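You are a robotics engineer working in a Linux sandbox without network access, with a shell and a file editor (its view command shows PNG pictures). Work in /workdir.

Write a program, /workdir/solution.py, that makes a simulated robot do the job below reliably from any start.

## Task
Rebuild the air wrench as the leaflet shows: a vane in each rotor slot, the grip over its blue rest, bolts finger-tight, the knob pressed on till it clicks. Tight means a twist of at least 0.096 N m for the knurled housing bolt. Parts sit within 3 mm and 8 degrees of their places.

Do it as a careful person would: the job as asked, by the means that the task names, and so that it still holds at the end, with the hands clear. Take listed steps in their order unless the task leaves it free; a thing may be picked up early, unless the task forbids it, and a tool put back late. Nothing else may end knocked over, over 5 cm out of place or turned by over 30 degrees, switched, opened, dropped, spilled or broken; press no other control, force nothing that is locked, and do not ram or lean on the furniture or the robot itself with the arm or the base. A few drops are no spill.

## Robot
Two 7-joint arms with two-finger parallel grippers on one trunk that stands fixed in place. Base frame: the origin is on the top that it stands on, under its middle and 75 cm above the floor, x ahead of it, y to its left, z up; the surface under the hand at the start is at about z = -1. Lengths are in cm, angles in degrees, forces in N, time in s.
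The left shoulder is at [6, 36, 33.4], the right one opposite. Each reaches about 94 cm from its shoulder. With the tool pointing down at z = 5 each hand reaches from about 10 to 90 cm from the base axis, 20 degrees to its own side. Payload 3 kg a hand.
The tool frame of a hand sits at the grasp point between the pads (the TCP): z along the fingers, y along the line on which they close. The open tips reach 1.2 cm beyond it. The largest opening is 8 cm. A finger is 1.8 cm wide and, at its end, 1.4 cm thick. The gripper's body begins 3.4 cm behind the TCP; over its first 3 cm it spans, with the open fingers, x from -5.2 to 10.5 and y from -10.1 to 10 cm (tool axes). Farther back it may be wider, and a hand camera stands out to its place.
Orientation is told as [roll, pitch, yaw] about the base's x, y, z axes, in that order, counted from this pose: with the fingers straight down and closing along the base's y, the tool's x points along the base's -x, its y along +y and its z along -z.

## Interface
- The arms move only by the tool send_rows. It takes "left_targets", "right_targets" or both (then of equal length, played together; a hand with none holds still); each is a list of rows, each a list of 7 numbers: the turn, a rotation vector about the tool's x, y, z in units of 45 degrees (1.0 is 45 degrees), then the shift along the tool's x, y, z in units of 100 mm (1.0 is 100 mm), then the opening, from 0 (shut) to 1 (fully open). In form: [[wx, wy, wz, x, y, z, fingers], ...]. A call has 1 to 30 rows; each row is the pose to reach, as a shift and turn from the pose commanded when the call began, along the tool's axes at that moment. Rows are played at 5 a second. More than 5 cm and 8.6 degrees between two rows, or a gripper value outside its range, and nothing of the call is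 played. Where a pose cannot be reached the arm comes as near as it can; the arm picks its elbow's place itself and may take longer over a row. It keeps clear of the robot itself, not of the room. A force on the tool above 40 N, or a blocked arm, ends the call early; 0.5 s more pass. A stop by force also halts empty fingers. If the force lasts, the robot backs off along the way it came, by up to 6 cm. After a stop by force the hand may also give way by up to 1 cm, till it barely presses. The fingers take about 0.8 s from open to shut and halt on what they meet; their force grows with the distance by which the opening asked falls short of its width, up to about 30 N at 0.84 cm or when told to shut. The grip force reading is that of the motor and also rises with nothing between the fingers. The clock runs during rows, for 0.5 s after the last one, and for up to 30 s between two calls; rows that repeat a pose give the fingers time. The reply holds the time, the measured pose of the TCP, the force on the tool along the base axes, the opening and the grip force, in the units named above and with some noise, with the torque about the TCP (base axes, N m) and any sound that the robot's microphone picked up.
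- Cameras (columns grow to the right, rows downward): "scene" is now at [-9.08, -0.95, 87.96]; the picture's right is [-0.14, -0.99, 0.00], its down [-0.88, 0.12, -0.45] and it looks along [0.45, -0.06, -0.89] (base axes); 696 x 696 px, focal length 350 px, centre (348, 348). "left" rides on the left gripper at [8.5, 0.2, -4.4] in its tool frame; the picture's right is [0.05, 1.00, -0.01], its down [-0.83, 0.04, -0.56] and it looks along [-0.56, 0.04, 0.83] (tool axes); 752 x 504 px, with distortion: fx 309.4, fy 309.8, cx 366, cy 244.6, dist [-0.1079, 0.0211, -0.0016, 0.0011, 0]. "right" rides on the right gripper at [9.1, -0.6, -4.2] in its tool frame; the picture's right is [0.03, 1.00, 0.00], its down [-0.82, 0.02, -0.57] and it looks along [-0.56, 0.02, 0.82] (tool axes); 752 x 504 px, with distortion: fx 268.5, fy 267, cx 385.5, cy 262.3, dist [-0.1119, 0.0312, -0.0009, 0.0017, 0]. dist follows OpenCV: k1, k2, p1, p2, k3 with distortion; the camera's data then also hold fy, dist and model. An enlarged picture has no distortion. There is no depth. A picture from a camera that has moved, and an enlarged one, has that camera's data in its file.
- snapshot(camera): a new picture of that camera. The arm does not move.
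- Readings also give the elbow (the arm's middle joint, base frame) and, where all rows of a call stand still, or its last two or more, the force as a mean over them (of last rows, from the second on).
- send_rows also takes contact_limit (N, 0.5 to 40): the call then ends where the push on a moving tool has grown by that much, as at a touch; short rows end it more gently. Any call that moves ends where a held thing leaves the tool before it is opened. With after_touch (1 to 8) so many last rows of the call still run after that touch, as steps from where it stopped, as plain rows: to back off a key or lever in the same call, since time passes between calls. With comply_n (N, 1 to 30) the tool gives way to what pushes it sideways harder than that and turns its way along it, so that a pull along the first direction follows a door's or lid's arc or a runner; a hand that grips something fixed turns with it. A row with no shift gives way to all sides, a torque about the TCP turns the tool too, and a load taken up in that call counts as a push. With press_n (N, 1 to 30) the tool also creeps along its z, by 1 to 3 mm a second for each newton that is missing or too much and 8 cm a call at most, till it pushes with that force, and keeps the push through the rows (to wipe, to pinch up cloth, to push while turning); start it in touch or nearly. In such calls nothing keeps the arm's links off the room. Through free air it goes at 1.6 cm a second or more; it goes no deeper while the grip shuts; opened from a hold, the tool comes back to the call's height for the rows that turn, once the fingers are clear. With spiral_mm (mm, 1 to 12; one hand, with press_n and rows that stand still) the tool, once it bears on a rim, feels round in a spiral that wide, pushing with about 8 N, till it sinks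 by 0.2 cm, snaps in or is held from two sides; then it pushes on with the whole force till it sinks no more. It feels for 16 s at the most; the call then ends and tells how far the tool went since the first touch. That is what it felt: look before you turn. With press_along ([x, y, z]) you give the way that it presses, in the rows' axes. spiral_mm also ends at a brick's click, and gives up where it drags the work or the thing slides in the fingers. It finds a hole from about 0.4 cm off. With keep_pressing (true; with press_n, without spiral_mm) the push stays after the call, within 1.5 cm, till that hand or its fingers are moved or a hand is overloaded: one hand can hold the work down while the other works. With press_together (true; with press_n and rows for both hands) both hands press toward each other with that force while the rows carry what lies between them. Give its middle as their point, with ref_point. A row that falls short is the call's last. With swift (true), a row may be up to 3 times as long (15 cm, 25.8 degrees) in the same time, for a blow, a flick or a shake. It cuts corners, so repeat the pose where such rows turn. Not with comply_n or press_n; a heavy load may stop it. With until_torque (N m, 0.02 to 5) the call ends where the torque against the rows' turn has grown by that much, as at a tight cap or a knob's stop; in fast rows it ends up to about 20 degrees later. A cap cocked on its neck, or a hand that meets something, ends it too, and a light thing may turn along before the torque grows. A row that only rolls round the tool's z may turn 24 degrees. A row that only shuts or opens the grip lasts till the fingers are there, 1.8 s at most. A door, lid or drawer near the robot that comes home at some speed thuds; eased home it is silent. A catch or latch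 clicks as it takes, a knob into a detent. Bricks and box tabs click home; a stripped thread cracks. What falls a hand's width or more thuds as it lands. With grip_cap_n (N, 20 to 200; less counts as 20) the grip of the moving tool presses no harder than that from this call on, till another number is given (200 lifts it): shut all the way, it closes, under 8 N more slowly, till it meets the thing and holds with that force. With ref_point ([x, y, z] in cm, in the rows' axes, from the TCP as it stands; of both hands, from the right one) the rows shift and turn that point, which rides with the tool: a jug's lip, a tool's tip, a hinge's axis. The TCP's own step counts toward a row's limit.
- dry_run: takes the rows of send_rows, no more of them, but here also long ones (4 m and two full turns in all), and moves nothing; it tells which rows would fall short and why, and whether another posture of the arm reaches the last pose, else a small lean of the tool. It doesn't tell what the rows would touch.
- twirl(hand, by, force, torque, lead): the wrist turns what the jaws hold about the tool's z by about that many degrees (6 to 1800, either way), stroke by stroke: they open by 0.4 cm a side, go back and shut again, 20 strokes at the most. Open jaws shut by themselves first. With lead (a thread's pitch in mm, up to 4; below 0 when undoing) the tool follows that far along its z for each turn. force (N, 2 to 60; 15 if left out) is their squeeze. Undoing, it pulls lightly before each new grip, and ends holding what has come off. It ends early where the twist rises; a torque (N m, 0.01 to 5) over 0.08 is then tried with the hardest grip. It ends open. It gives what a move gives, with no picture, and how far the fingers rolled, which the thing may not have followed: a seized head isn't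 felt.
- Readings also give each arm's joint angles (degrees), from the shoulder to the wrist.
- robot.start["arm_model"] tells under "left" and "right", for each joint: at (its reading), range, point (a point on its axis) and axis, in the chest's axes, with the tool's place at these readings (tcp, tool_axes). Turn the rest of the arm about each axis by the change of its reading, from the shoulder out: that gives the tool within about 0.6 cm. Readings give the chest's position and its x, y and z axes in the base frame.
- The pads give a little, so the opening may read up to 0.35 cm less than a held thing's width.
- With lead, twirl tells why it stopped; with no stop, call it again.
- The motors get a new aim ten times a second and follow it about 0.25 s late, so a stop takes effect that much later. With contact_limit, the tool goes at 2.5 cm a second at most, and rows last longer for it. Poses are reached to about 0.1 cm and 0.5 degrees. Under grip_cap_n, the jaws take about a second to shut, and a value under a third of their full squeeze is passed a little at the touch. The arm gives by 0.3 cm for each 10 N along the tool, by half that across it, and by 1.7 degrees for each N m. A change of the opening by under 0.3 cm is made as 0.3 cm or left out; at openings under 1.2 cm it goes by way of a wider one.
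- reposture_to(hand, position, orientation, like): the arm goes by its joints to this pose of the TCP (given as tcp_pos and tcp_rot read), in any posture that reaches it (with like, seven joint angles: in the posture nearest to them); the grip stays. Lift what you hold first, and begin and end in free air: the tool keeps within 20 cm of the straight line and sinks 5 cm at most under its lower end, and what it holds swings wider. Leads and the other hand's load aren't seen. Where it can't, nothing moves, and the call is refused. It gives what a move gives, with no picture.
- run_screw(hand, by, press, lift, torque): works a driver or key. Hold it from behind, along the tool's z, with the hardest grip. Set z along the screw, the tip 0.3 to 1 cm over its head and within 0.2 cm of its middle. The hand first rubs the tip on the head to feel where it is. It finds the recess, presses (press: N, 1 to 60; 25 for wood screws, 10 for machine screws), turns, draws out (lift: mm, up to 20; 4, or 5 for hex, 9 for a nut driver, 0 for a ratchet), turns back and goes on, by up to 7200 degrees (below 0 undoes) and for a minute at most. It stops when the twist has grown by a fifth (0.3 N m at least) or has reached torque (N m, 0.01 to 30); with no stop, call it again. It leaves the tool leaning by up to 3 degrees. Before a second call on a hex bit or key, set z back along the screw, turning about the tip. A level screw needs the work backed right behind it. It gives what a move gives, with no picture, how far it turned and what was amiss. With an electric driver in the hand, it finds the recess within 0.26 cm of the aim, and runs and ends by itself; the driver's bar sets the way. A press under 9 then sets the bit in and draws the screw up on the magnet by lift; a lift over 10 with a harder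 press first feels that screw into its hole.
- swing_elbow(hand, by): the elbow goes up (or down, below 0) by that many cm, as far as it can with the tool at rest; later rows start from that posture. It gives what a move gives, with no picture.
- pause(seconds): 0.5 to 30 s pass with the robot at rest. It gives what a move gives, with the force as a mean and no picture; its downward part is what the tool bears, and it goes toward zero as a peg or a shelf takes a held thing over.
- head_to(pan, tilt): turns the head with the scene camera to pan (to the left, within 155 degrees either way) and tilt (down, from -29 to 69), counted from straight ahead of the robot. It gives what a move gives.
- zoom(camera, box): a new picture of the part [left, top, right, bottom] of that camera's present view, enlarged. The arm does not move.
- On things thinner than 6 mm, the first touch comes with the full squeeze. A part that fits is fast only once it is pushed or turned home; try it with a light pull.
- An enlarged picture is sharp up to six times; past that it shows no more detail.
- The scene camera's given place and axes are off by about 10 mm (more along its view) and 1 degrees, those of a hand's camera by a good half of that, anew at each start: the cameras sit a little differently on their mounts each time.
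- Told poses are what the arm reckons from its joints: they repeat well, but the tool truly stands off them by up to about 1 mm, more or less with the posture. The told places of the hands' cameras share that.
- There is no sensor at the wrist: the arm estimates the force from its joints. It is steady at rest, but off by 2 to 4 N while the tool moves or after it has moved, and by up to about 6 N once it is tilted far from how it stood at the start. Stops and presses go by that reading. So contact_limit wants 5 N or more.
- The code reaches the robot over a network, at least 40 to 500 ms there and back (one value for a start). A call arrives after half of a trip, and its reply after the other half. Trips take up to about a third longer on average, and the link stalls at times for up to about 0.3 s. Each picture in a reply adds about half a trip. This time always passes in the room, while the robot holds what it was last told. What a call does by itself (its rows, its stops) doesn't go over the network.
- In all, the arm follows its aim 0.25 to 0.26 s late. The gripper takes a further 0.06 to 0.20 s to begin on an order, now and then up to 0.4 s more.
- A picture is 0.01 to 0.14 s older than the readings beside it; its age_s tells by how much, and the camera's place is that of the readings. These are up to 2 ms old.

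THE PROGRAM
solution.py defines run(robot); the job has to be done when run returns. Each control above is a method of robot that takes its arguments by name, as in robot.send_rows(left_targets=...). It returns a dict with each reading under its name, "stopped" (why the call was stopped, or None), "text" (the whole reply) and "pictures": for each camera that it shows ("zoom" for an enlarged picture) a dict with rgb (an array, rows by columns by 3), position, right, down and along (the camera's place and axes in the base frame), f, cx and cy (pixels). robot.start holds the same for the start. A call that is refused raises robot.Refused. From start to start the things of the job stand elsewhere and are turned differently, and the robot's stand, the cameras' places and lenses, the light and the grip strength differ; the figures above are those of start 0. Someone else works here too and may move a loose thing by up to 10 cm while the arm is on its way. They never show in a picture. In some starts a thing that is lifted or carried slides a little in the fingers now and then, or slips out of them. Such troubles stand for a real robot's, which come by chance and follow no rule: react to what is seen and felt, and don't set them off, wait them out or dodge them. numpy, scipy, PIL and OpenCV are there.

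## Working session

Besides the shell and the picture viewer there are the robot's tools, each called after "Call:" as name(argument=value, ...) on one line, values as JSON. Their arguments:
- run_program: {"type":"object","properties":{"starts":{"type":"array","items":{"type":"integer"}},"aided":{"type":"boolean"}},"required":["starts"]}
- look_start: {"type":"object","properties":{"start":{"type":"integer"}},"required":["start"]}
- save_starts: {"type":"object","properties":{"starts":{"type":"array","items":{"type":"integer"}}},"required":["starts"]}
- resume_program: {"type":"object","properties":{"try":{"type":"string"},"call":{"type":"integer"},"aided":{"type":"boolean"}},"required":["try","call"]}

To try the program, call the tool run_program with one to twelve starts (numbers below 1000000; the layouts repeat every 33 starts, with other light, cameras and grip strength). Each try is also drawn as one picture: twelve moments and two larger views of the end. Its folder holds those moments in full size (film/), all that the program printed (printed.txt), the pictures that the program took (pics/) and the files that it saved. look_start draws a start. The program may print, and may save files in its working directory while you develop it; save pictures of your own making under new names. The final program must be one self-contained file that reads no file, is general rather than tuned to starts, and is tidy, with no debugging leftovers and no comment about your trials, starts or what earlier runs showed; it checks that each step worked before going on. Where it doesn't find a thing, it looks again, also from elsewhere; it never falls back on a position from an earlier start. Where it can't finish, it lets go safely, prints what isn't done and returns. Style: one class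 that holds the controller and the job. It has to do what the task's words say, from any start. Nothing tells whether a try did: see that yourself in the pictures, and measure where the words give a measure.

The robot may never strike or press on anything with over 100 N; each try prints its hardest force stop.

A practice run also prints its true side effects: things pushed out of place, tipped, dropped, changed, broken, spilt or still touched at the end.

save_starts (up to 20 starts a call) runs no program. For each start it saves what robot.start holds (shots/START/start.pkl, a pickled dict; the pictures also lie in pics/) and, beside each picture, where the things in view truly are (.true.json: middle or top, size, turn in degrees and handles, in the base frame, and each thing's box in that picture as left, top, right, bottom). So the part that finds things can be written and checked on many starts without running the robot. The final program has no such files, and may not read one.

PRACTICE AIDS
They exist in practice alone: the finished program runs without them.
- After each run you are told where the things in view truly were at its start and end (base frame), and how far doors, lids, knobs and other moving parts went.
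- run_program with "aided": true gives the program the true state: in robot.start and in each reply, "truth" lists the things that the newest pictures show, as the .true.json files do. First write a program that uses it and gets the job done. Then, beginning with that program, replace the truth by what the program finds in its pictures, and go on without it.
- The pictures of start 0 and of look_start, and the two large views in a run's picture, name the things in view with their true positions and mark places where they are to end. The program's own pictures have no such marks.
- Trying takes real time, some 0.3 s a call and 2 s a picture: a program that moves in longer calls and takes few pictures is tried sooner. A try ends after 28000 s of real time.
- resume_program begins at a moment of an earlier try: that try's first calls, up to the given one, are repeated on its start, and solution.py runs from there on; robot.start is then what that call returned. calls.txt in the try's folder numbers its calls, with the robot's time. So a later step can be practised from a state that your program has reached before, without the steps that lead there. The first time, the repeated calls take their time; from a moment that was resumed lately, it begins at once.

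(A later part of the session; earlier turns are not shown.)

```bash
cd /workdir; ls; ls dev | tr '\n' ' '; wc -l src/*.py; ls runs | tail -5
```

```text
__pycache__
dev
mont.py
pics
runs
shots
solution.py
src
src_032
src_034
src_037
src_038
src_048
src_049
src_052
src_054
src_055
start0
tab.py
TH.pkl an at base0.py build.py e1.py e10.py e11.py e12.py e13.py e14.py e15.py e16.py e17.py e18.py e19.py e2.py e20.py e21.py e22.py e23.py e24.py e25.py e26.py e27.py e28.py e29.py e3.py e30.py e31.py e4.py e5.py e6.py e7.py e8.py e9.py ed.py geo.py hooks.py lean.pkl lg lib.py m1.py m2.py m3.py m4.py m5.py m6.py nose0.pkl rc scene_true.pkl seg st.py t1.py t10.py t11.py t12.py t13.py t14.py t15.py t16.py t17.py t18.py t19.py t2.py t20.py t21.py t22.py t23.py t24.py t25.py t26.py t27.py t28.py t29.py t3.py t30.py t31.py t32.py t33.py t34.py t35.py t36.py t37.py t38.py t39.py t4.py t40.py t41.py t42.py t43.py t44.py t5.py t50.py t51.py t52.py t53.py t54.py t55.py t56.py t57.py t58.py t59.py t6.py t60.py t61.py t62.py t63.py t64.py t65.py t66.py t67.py t7.py t8.py t9.py tile.py tr tw vn.py x0.py x1.py x10.py x11.py x12.py x13.py x14.py x15.py x2.py x3.py x4.py x5.py x6.py x7.py x8.py x9.py    179 src/a_geometry.py
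   309 src/b_parts.py
   513 src/c_vision.py
   445 src/d_robot.py
   748 src/e_job.py
  2194 total
055_start3
055_start30
055_start31
055_start86
056_start0
```

```bash
cd /workdir; cat dev/build.py; cat dev/x0.py; free -m; nproc; diff <(cat src_055/*.py) <(cat src/*.py) | head -200
```

```text
"""build.py [test file|-] [state pkl] ; build.py final"""
import sys,glob,zlib,base64
s=''.join(open(f).read() for f in sorted(glob.glob('/workdir/src/*_*.py')))
if sys.argv[1:2]!=['final']:
    s+=open('/workdir/dev/hooks.py').read()
    blob=base64.b64encode(zlib.compress(open(sys.argv[2],'rb').read())) if len(sys.argv)>2 else None
    s+=f'_BLOB={blob!r}\n'+(open(sys.argv[1]).read() if sys.argv[1:] and sys.argv[1]!='-' else 'def _test(m): m.work()\n')
    s+='''
def run(robot):
    robot = _Robot(robot)
    try: _test(_restore(robot, _BLOB) if _BLOB else Mechanic(robot))
    except Exception: log(_tb.format_exc()); print('EXC')
    log('END wall', round(_time.time() - _ST.t0), 'cpu', round(_time.process_time()))
'''
compile(s,'s','exec'); open('/workdir/solution.py','w').write(s); print(len(s.splitlines()),'lines')
def _test(m): pass
               total        used        free      shared  buff/cache   available
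Mem:            3983         344        3669          13         186        3639
Swap:              0           0           0
2
224a225
> TRIGGER = lattice((-5.7, -5.2, -4.7), (-0.3, 0.3), 1.1)
262c263,264
<     [drum(0.289, 0, 0.6, at) for at in BOLTS_AT]), dict(dim=ring(2.6, 0.6)), period=120, brinks=[pose(z=3.2, pitch=-70)])
---
>     [drum(0.289, 0, 0.6, at) for at in BOLTS_AT]), dict(dim=ring(2.6, 0.6)), period=120,
>     rests=[pose(z=2.35, pitch=-147.3) @ pose(yaw=a) for a in (-19, 19)], brinks=[pose(z=3.2, pitch=-70)])
337,339c339,342
< handling(HOUSING, 1.3, 3.2, grip((-4.9, 0, 4.4), 3, 0.9, (180,)), grip((-4.9, 0, 4.4), 3, 0.9, (0,), cost=5),
<          grip((-3.05, 0, 6.3), 0.72, 0.33, EDGES, cost=3), grip((-3.05, 0, 6.43), 0.72, 0.33, EDGES, cost=7),
<          fallen=[grip((-4.9, 0, 3.4), 3, 0.9, FACES), grip((-5.3, 0, 3.4), 4.8, 0.8, ENDS), grip((-3.05, 0, 0.3), 0.72, 0.5, EDGES, 3)])
---
> handling(HOUSING, 1.3, 3.2, grip((-4.9, 0, 4.4), 3, 0.9, (180,)), grip((-4.9, 0, 4.4), 3, 0.9, (0,), cost=6),
>          grip((-3.05, 0, 6.3), 0.72, 0.33, EDGES, cost=9), grip((-3.05, 0, 6.43), 0.72, 0.33, EDGES, cost=13),
>          fallen=[grip((-4.9, 0, 3.8), 3, 0.9, FACES), *(grip((-1.8, y, 3.3), 6.6, 0.9, ENDS) for y in (-3.1, 3.1)),
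>                  grip((-3.05, 0, 0.3), 0.72, 0.5, EDGES, 9)])
400c403
<     return has_fallen(part) * (norm(part.kind.shape.skin.mean(0) - g.at) > 1) * min(reach.max() - 1, 8)
---
>     return has_fallen(part) * (norm(part.kind.shape.skin.mean(0) - g.at) > 1) * min(reach.max() - 1, 3 if part.kind is HOUSING else 8)
785a789,793
> def trigger_share(views, T):
>     """How plainly the red trigger shows under the neck, if the housing has this pose."""
>     return max(coloured(view, apply(T, TRIGGER), 'red') * (unit(eye_of(view)[:3, 3] - T[:3, 3]) @ T[:3, 2] < 0.5) for view in views)
> 
> 
794a803,805
>         turned_over = part.pose @ pose(z=HOUSING.height, roll=180)
>         if trigger_share(views, turned_over) + 0.3 * turned_over[2, 2] > trigger_share(views, part.pose) + 0.05:
>             part.pose = turned_over
806c817
<         if 45 < lean_of(rest) < 135:
---
>         if 45 < lean_of(rest) < 160:
1590,1592c1601,1606
<         found = search(views, [patch(view, around) for view in views], kind, poses, 0.08, 4 + 4 * (kind is VANE), part.buried, 0.3,
<                        lambda p: norm(middle(p) - middle(part)) < 1.6, self.neighbours(part))
<         found = [p for p in found if p.score and p.support > 0.25 and p.supports.min() > 0.15]
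---
>         for play, least in ((0.3, 0.25), (1.3, 0.4)):
>             found = search(views, [patch(view, around) for view in views], kind, poses, 0.08, 4 + 4 * (kind is VANE), part.buried, play,
>                            lambda p: norm(middle(p) - middle(part)) < 1.6, self.neighbours(part))
>             found = [p for p in found if p.score and p.support > least and p.supports.min() > least - 0.1]
>             if found or kind in THIN:
>                 break
1900c1914
<             rests += [*kind.brinks, *[T for T in kind.rests if 45 < lean_of(T) < 135][:1 + (kind is HOUSING)]]
---
>             rests += [*kind.brinks, *kind.rests[1:]]
2016c2030
<         """Takes up a part of this kind, if need be after moving it or its neighbours."""
---
>         """Takes up a part of this kind, if need be after moving it or its neighbours. The housing is safe only by its neck."""
2017a2032,2034
>         for part in self.spare:
>             if part.kind is kind is HOUSING and self.ease(part, self.relief([part])) > 6:
>                 self.set_aside(part)
```

Call:
run_program(starts=[0])

```text
start 0: the program ran to its end; ended at 0 s after 0 calls; force stops 0; side effects: none; picture: runs/057_start0/film.png
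truly, at the start (base frame, cm): motor bearing middle [46.7, -7.4, -0.6], turned 27.0 degrees; brass front plate middle [11.9, 19.6, -0.6], turned 41.0 degrees; slotted rotor middle [16.6, -8.5, 3.1], turned -165.0 degrees; dark motor cylinder middle [33.9, 19.8, 1.2], turned 50.0 degrees; silver rear plate middle [44.1, -22.0, -0.2], turned -133.0 degrees; motor bearing middle [12.1, 3.9, -0.6], turned -154.0 degrees; teal wrench housing middle [46.3, -42.9, 1.8], turned 119.0 degrees; black back cover middle [29.1, 29.2, 0.3], turned -3.0 degrees; knurled housing bolt middle [25.1, -32.1, 3.9], turned -91.0 degrees; knurled housing bolt middle [25.1, -36.1, 3.9], turned -91.0 degrees; knurled housing bolt middle [25.0, -40.1, 3.9], turned -91.0 degrees; red power knob middle [46.8, 14.2, -0.2], turned 126.0 degrees; leaflet middle [64.3, -6.3, 11.9], turned -84.0 degrees
truly, at the end (base frame, cm): motor bearing middle [46.7, -7.4, -0.6], turned 27.0 degrees; brass front plate middle [11.9, 19.6, -0.6], turned 41.0 degrees; slotted rotor middle [16.6, -8.5, 3.1], turned -165.0 degrees; dark motor cylinder middle [33.9, 19.8, 1.2], turned 50.0 degrees; silver rear plate middle [44.1, -22.0, -0.2], turned -133.0 degrees; motor bearing middle [12.1, 3.9, -0.6], turned -154.0 degrees; teal wrench housing middle [46.3, -42.9, 1.8], turned 119.0 degrees; black back cover middle [29.1, 29.2, 0.3], turned -3.0 degrees; knurled housing bolt middle [25.1, -32.1, 3.9], turned -91.0 degrees; knurled housing bolt middle [25.1, -36.1, 3.9], turned -91.0 degrees; knurled housing bolt middle [25.0, -40.1, 3.9], turned -91.0 degrees; red power knob middle [46.8, 14.2, -0.2], turned 126.0 degrees; leaflet middle [64.3, -6.3, 11.9], turned -84.0 degrees
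```

```bash
cd /workdir; grep -n "def " src/e_job.py | tr '\n' ';' | sed 's/    def //g' | cut -c1-2500; echo; sed -n '/def ease/,/def drag/p' src/e_job.py | head -110
```

```text
4:way_in(self, kind):;10:    over(T, point, height, yaw=0):;13:    keyed(axis, height, to_pin):;44:awkwardness(self, poses, relief, drop, *gaps):;60:options(self, part, goal, relief, finely=False):;90:approach(self, way, relief):;93:plan(self, part, path, finely=False):;124:hand_parts(self, hand):;128:neighbours(self, part):;131:look_closely(self, way, part):;137:    shade(H):;167:still_there(self, hand, part):;174:lose(self, part, what):;179:pick_up(self, part, path):;223:holding(self, hand):;227:check_grip(self, hand):;233:landmarks(self):;241:follow_pin(self):;249:look_at_work(self, hand, part):;262:measure_load(self, hand, afresh=False):;284:show(self, hand, H):;294:insert(self, way):;300:    hand_at(stage, height=0.0):;303:    level(goal):;306:    line_up(offset):;316:    lower():;340:on_the_wrench(self, part):;344:let_go(self, hand):;357:press(self, hand, part, seat, force):;371:measure_seated(self, hand, part, seat):;391:measure_vane(self, views, hiders, vane):;405:pinch(self, T, opening, gap=0):;417:right_pin(self):;429:square_up(self):;439:roomy_spots(self, part):;455:ease(self, part, relief):;459:can_be_taken(self, part, without):;463:set_aside(self, part):;485:set_down(self, hand, *poses):;493:put_back(self, hand):;504:drags(self, part):;548:drag_out(self, part):;570:make_room(self):;583:fetch(self, kind):;611:drive_home(self, hand, part):;624:second_look(self, part):;636:install(self, kind):;652:reach_round(self, hand, H):;657:run_down(self, hand, H):;667:snug(self, hand, H):;681:tighten(self, bolt):;696:withdraw(self):;708:persist(self, step, *arguments):;722:work(self):;734:give_up(self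, trouble):;743:def run(robot):;

    def ease(self, part, relief):
        """The cost of the easiest way to bring a part over the wrench."""
        return min([99] + [way.cost for way in self.options(part, raised(self.nose.pose, 9), relief)[:1]])

    def can_be_taken(self, part, without):
        relief = narrowly(self.relief([part, *without]))
        return any(np.isfinite(self.awkwardness(part.pose @ G, relief, 0.3, g.opening, g.width)[0]).any() for g, G in holds(part, finely=True))

    def set_aside(self, part):
        """Moves a part to a spot from where it is easy to take. Tells whether there was a way."""
        kind, relief = part.kind, self.relief([part], [make_part(HOUSING, self.nose.pose)])
        rests = [] if kind in THIN or (kind is ROTOR and has_fallen(part)) else kind.rests[:1]
        if kind in THIN or has_fallen(part):
            rests += [*kind.brinks, *kind.rests[1:]]
        for rest in rests * self.can_be_taken(part, []):
            centre = apply(rest, kind.shape.skin.mean(0)) * (1, 1, 0)
            for spot in self.roomy_spots(part):
                goals = [pose(*spot, a) @ pose(*-centre) @ rest for a in range(0, 360, 45)]
                if kind is HOUSING or lean_of(rest) > 45:
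                    goals.sort(key=lambda T: self.ease(make_part(kind, T), relief))
                else:
                    del goals[1:]
                for goal in goals[:4]:
                    way = self.pick_up(part, [goal])
                    if way:
                        self.set_down(way.hand, raised(goal, min(2 * way.lift, way.lift + 0.6)) @ way.spin @ inv(way.hand.load.pose))
                        self.tried_ways = []
                        return True
        return False

    def set_down(self, hand, *poses):
        """Lets go of a part at the first of the poses that the hand gets to."""
        for H in poses:
            if self.travel(hand, raised(H, 3 + hand.load.sag)):
                self.push(hand, raised(H, -0.6), 8 if hand.load.sag else 4, 0.3)
                return self.let_go(hand)
        raise LookupError(f'the {hand.load.part.kind.name} could not be set down')

    def put_back(self, hand):
        """Sets a part down where it came from or, if it has slid so that the hand has no room there, on a free spot."""
        load = hand.load
        H = load.home @ inv(load.pose)
        poses = np.array([H] + [pose(*spot[:2], yaw=a) @ pose(*-load.home[:2, 3]) @ H
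                                for spot in self.roomy_spots(load.part) for a in range(0, 360, 45)])
        costs = self.awkwardness(poses, self.relief([load.part]), 0.5, load.grip.opening)[0][int(hand is self.hands[1])]
        costs[0] -= 20
        as_taken = [load.taken] * int(abs(H - load.taken)[2].max() < 0.2)
        self.set_down(hand, *as_taken, *poses[np.argsort(costs)[:min(np.isfinite(costs).sum(), 6)]])

    def drags(self, part):
```

```bash
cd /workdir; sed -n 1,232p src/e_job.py
```

```text
    # ------------------------------------------------------------ planning

    def way_in(self, kind):
        """The poses through which the next part has to come down: from where it meets its first guide to its seat."""
        there = {part.kind.name: part.pose for part in self.placed}
        count = sum(part.kind is kind for part in self.placed)
        nose = self.nose.pose

        def over(T, point, height, yaw=0):
            return pose(*apply(T, point)[:2], nose[2, 3] + height, yaw_of(T) + yaw)

        def keyed(axis, height, to_pin):
            """Turned so that its hole meets the pin, and drawn by that share from the axis toward it."""
            x, y, _ = apply(there['pin'], (0, 0, height + 1.1)) - axis
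            return pose(*axis[:2], nose[2, 3] + height, np.degrees(np.arctan2(y, x))) @ pose(to_pin * (np.hypot(x, y) - PIN_AT[0]))

        if kind is FRONT:
            return [keyed(nose[:3, 3], height, to_pin) for height, to_pin in ((5.5, 1), (0.5, 0), (-0.3, 0))]
        if kind is ROTOR:
            past_pin = min(apply(inv(nose) @ there['pin'], (0, 0, 6.6))[0] - 2.5, 0)
            return [over(nose, (x, 0, 0), height, 30) for x, height in ((past_pin, 3.4), (0, 1.2), (0, -1.6))]
        if kind is CYLINDER:
            axis = apply(there['rotor'], (0, 0, 6.45)) + 0.05 * nose[:3, 0]
            return [keyed(axis, 5.5, 1), keyed(axis, 4.85, 0), raised(nose, 0.5)]
        if kind is REAR:
            axis = apply(there['rotor'], (0, 0, 7.5))
            return [keyed(axis, 6.45, 0), keyed(axis, 5.6, 0.5), keyed(axis, 4.9, 0.3)]
        if kind is VANE:
            slot = there['rotor'] @ pose(yaw=60 * count)
            out = (0.862 + 2.27 + apply(inv(slot) @ there['cylinder'], (-0.22, 0, 4.4))[0]) / 2
            return [over(slot, (out, 0, 6.45), 4.9), over(slot, (out, 0, 4.3), 0.5)]
        if kind is HOUSING:
            return [pose(*there['rear plate'][:2, 3], nose[2, 3] + z, yaw_of(nose)) for z in (5.8, 4.5)] + [raised(nose, 0.8), nose]
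        if kind is BOLT:
            return [over(T, (*BOLTS_AT[count], 0), z) for T, z in ((there['cover'], 7.2), (nose, 1), (nose, -0.3))]
        T, point, heights, yaw = {
            'pin': (nose, (*PIN_AT, 0), (-0.3, -1.1), 0),
            'bearing': (there.get('rear plate', nose), (0, 0, 0), (6.5, 5.7) if count else (-0.3, -1.1), 0),
            'cover': (there.get('housing'), (0, 0, 6.6), (6.7, 6.6), 0),
            'knob': (there.get('cover'), (0, 0, 2.6), (9.2, 8.2), 0)}[kind.name]
        return [over(T, point, height, yaw) for height in heights]

    def awkwardness(self, poses, relief, drop, *gaps):
        """What each pose of a hand costs, for each arm, and by how much it has to stay higher."""
        costs = np.array([np.maximum(strain(hand, poses), np.minimum(strain(hand, raised(poses, 14)), 12)) + self.trespass(hand, poses)
                          for hand in self.hands])
        costs[:, ~upright(poses)] = np.inf
        lifts = np.zeros(len(poses))
        for k in np.array_split(np.flatnonzero(np.isfinite(costs).any(0)), 8):
            tight, near, wide = np.maximum(hand_shortfalls(relief, poses[k], *gaps), 0)
            lifts[k] = tight
            costs[:, k] += (np.where(tight > drop, np.inf, 3 * tight / (drop + 0.1))
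                            + 2.5 * np.minimum(3 * (near - tight), 1) + 0.8 * np.minimum(3 * (wide - tight), 1))
        for hand, cost in zip(self.hands, costs):
            k = np.isfinite(cost)
            cost[k] += np.where(arm_shortfall(relief[0], hand, poses[k], 1) > 0, np.inf, 4 * (arm_shortfall(relief[0], hand, poses[k]) > 0))
        return costs, lifts

    def options(self, part, goal, relief, finely=False):
        """Ways to take a part from where it is to its seat or to a place on the bench, the easiest first."""
        kind, options, picks = part.kind, [], 0
        if norm(goal[:2, 3] - self.nose.pose[:2, 3]) < 5:
            drop, period = kind.drop, kind.period or 10
        else:
            drop, period = 2.5 if lean_of(part.pose) > 110 else 0.2, kind.period if kind in (HOUSING, COVER, ROTOR, VANE) else 20
        spins = np.array([pose(yaw=a) for a in range(0, 360, period)])
        outward = goal[:2, 3] - self.nose.pose[:2, 3]
        for g, G in holds(part, finely):
            pick_costs = self.awkwardness(part.pose @ G, relief, 0.3 * has_fallen(part), g.opening, g.width)[0] + g.cost
            if kind in (FRONT, REAR, CYLINDER):
                pick_costs += 0.6 * (1 + G[:, 0, 0])
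            usable = np.isfinite(pick_costs).any(0)
            if not usable.any():
                continue
            G, pick_costs, picks = G[usable], pick_costs[:, usable], picks + usable.sum()
            puts, index = np.unique((goal @ spins @ G[:, None]).reshape(-1, 16).round(4) + 0, axis=0, return_inverse=True)
            puts, index = puts.reshape(-1, 4, 4), index.reshape(len(G), -1)
            put_costs, lifts = self.awkwardness(puts, relief, drop, g.opening)
            if 1 < norm(outward) < 4:
                put_costs += 0.4 * (1 + puts[:, :2, 0] @ unit(outward))
            costs = pick_costs[:, :, None] + put_costs[:, index]
            options += [Record(cost=costs[h, i, s], hand=self.hands[h], grip=g, hold=G[i], spin=spins[s], lie=part.pose,
                               pick=part.pose @ G[i], put=puts[index[i, s]], lift=lifts[index[i, s]])
                        for h, i, s in np.argwhere(np.isfinite(costs))]
        if picks < 10 and len(options) < 10 * len(spins) and not finely:
            return self.options(part, goal, narrowly(relief), finely=True)
        return sorted(options, key=lambda option: option.cost)

    def approach(self, way, relief):
        return [*self.routes(way.hand, way.hand.aim, standoff(way.pick), relief)[0], way.pick]

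    def plan(self, part, path, finely=False):
        """The easiest of those ways that the arm can truly follow."""
        relief = self.relief([part])
        options = [o for T in either_way_up(part)
                   for o in self.options(make_part(part.kind, T), path[-1], narrowly(relief) if finely else relief, finely)]
        if not options:
            return None
        options.sort(key=lambda o: o.cost + 2 * sum(o.hand is way.hand and alike(o.pick, way.pick) for way in self.tried_ways))
        entry = path[0][2, 3] - path[-1][2, 3]
        for _ in range(40):
            if not options:
                break
            way = options[0]
            hand, other = way.hand, self.other(way.hand)
            if other.post != 'parked':
                if self.trespass(hand, way.pick) > 0.2 or norm(way.pick[:2, 3] - other.shoulder[:2]) < 30:
                    self.park(other)
                else:
                    self.watch(other)
            there, put = self.approach(way, relief), raised(way.put, way.lift)
            load = Record(part=part, pose=inv(way.hold), sag=sag(part, way.grip))
            way.onward = [*self.routes(hand, way.pick, raised(put, entry + 2), relief, load)[0], put, raised(put, -1)]
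            end = 'pick' if not self.in_reach(hand, there) else 'put' if not self.in_reach(hand, there + way.onward) else None
            if end is None:
                part.pose = way.lie
                return way
            options = [o for o in options if o.hand is not hand or not alike(getattr(o, end), getattr(way, end), 0.2 if finely else 0.35)]
        return None if finely else self.plan(part, path, finely=True)

    # ------------------------------------------------------------ handling

    def hand_parts(self, hand):
        H, gap = self.measured(hand), self.reading[hand.name + '_finger_gap']
        return [make_part(PALM, H), *(make_part(FINGER, H @ pose(yaw=a) @ pose(y=gap / 2)) for a in (0, 180))]

    def neighbours(self, part):
        return [self.nose] + [p for p in self.placed + self.spare if p is not part and norm(middle(p) - middle(part)) < 16]

    def look_closely(self, way, part):
        """Measures a part on the bench from two sides, and ends over it. Tells whether it is there."""
        hand, kind, over = way.hand, part.kind, standoff(way.pick)
        around, spot, relief, views = surroundings(part), apply(part.pose, way.grip.at), self.relief([part]), []
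        bare = thinned(skin(part)[skin(part)[:, 2] > part.buried], 0.5)

        def shade(H):
            return hidden(relief[0], (H @ hand.bracket)[:3, 3], bare)

        posts = [self.viewpoint(hand, spot, yaw_of(over) + a, 54, distance) for distance in (15, 22) for a in range(-135, 181, 45)]
        posts.sort(key=lambda H: strain(hand, H) + H[2, 3] / 2 + 9 * alike(H, over) + abs(wrap(yaw_of(H) - yaw_of(over))) / 40 + 15 * shade(H))
        for _ in range(2 if has_fallen(part) or shade(over) > 0.3 else 1):
            if self.go_to_first(hand, posts):
                views.append(self.photo(hand, around))
                posts = [H for H in posts if 30 < abs(wrap(yaw_of(H) - yaw_of(hand.aim))) < 150]
        if not self.in_reach(hand, self.approach(way, relief) + way.onward):
            self.park(hand, unwind=True)
        if not self.travel(hand, over, gap=way.grip.opening + 0.6):
            raise LookupError(f'the arm did not get to the {kind.name}')
        if len(views) < 2:
            views.append(self.photo(hand, around))
        poses = [part.pose @ pose(yaw=a) for a in (range(-24, 25, 8) if kind is VANE else (-8, 0, 8) if kind.period else (0,))]
        if has_fallen(part) and kind in (ROTOR, KNOB):
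            poses += [T @ pose(z=kind.height, pitch=180) for T in poses]
        for play, least in ((0.3, 0.25), (1.3, 0.4)):
            found = search(views, [patch(view, around) for view in views], kind, poses, 0.08, 4 + 4 * (kind is VANE), part.buried, play,
                           lambda p: norm(middle(p) - middle(part)) < 1.6, self.neighbours(part))
            found = [p for p in found if p.score and p.support > least and p.supports.min() > least - 0.1]
            if found or kind in THIN:
                break
        for seen in found[:1]:
            if kind in (FRONT, REAR) and seen.clarity < 0.65:
                seen.pose = seen.pose @ pose(yaw=yaw_of(inv(seen.pose) @ part.pose))
            part.pose, part.support = self.not_sunk(seen).pose, seen.support
        return bool(found)

    def still_there(self, hand, part):
        seen, view, hiders = Record(**vars(part)), self.photo(hand, surroundings(part)), self.hand_parts(hand) + self.neighbours(part)
        if len(seen_edges(part.kind.shape, part.pose, eye_of(view)[:3, 3], hiders)[0]) < 15 + len(part.kind.shape.edges) / 25:
            return True
        fit([view], [seen], [loose(seen, (0.2, 0.2, 0), 0, pose(*middle(part)))], 0.3, hiders)
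        return seen.support > 0.2 and norm(middle(seen) - middle(part)) < 0.3

    def lose(self, part, what):
        self.spare = [p for p in self.spare if p is not part]
        self.lost.append(part)
        raise LookupError(f'the {part.kind.name} {what}')

    def pick_up(self, part, path):
        """Takes a part in a way that can end on the path. Returns the way, or None if there is none."""
        for _ in range(3):
            way = self.plan(part, path)
            if way is None:
                return None
            hand, g = way.hand, way.grip
            self.tried_ways.append(way)
            if not self.look_closely(way, part):
                self.refuted.append(part)
                self.lose(part, 'is not where it was')
            grasp = part.pose @ way.hold
            change = inv(way.pick) @ grasp
            relief = self.relief([part])
            clash = hand_shortfalls(narrowly(relief), grasp, g.opening, g.width)[0]
            if norm(change[:3, 3]) < 0.8 and norm(turn_of(change)) < 8 and clash < 0.25 + 0.15 * has_fallen(part):
                break
            self.tried_ways.pop()
        else:
            raise LookupError(f'the {part.kind.name} cannot be made out')
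        roomy = hand_shortfalls(relief, grasp, g.opening + 0.6)[1] < max(clash, 0) + 0.05
        flat = has_fallen(part) and part.kind in THIN and clash > -0.2
        ready = self.move(hand, last_stop(part, grasp, g), gap=g.opening + 0.6 * roomy, pace=2)
        if not ready or not self.in_reach(hand, [grasp, *way.onward]):
            raise LookupError(f'the arm cannot carry the {part.kind.name} from this posture')
        if not self.still_there(hand, part):
            self.lose(part, 'has been moved')
        arrived = self.move(hand, raised(grasp, 0.3 * flat), pace=0.5, contact_limit=TOUCH)
        if not arrived and hand.aim[2, 3] > grasp[2, 3] + 0.15 + 0.2 * flat:
            raise LookupError(f'the fingers did not get round the {part.kind.name}')
        if flat:
            self.push(hand, raised(grasp, -0.25), 3, 0.1)
        if part.kind.height < 1 or part.kind is ROTOR:
            self.steady(hand, grasp, grasp[:3, 3])
        while has_fallen(part) and hand.gap > max(g.width, 1.55):
            self.move(hand, hand.aim, gap=hand.gap - 0.31)
        self.move(hand, hand.aim, gap=0)
        hand.load = Record(part=part, pose=squared(inv(self.measured(hand)) @ part.pose, g), grip=g, sag=sag(part, g),
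                           home=part.pose, taken=self.measured(hand))
        self.check_grip(hand)
        self.move(hand, raised(hand.aim, 1), raised(hand.aim, 4), pace=1)
        self.check_grip(hand)
        return way

    def holding(self, hand):
        gap, width = self.reading[hand.name + '_finger_gap'], hand.load.grip.width
        return max(0.1, width - 0.5) < gap < width + 0.3

    def check_grip(self, hand):
        if not self.holding(hand):
            part = hand.load.part
            self.let_go(hand)
            self.lose(part, 'is not in the fingers')
```

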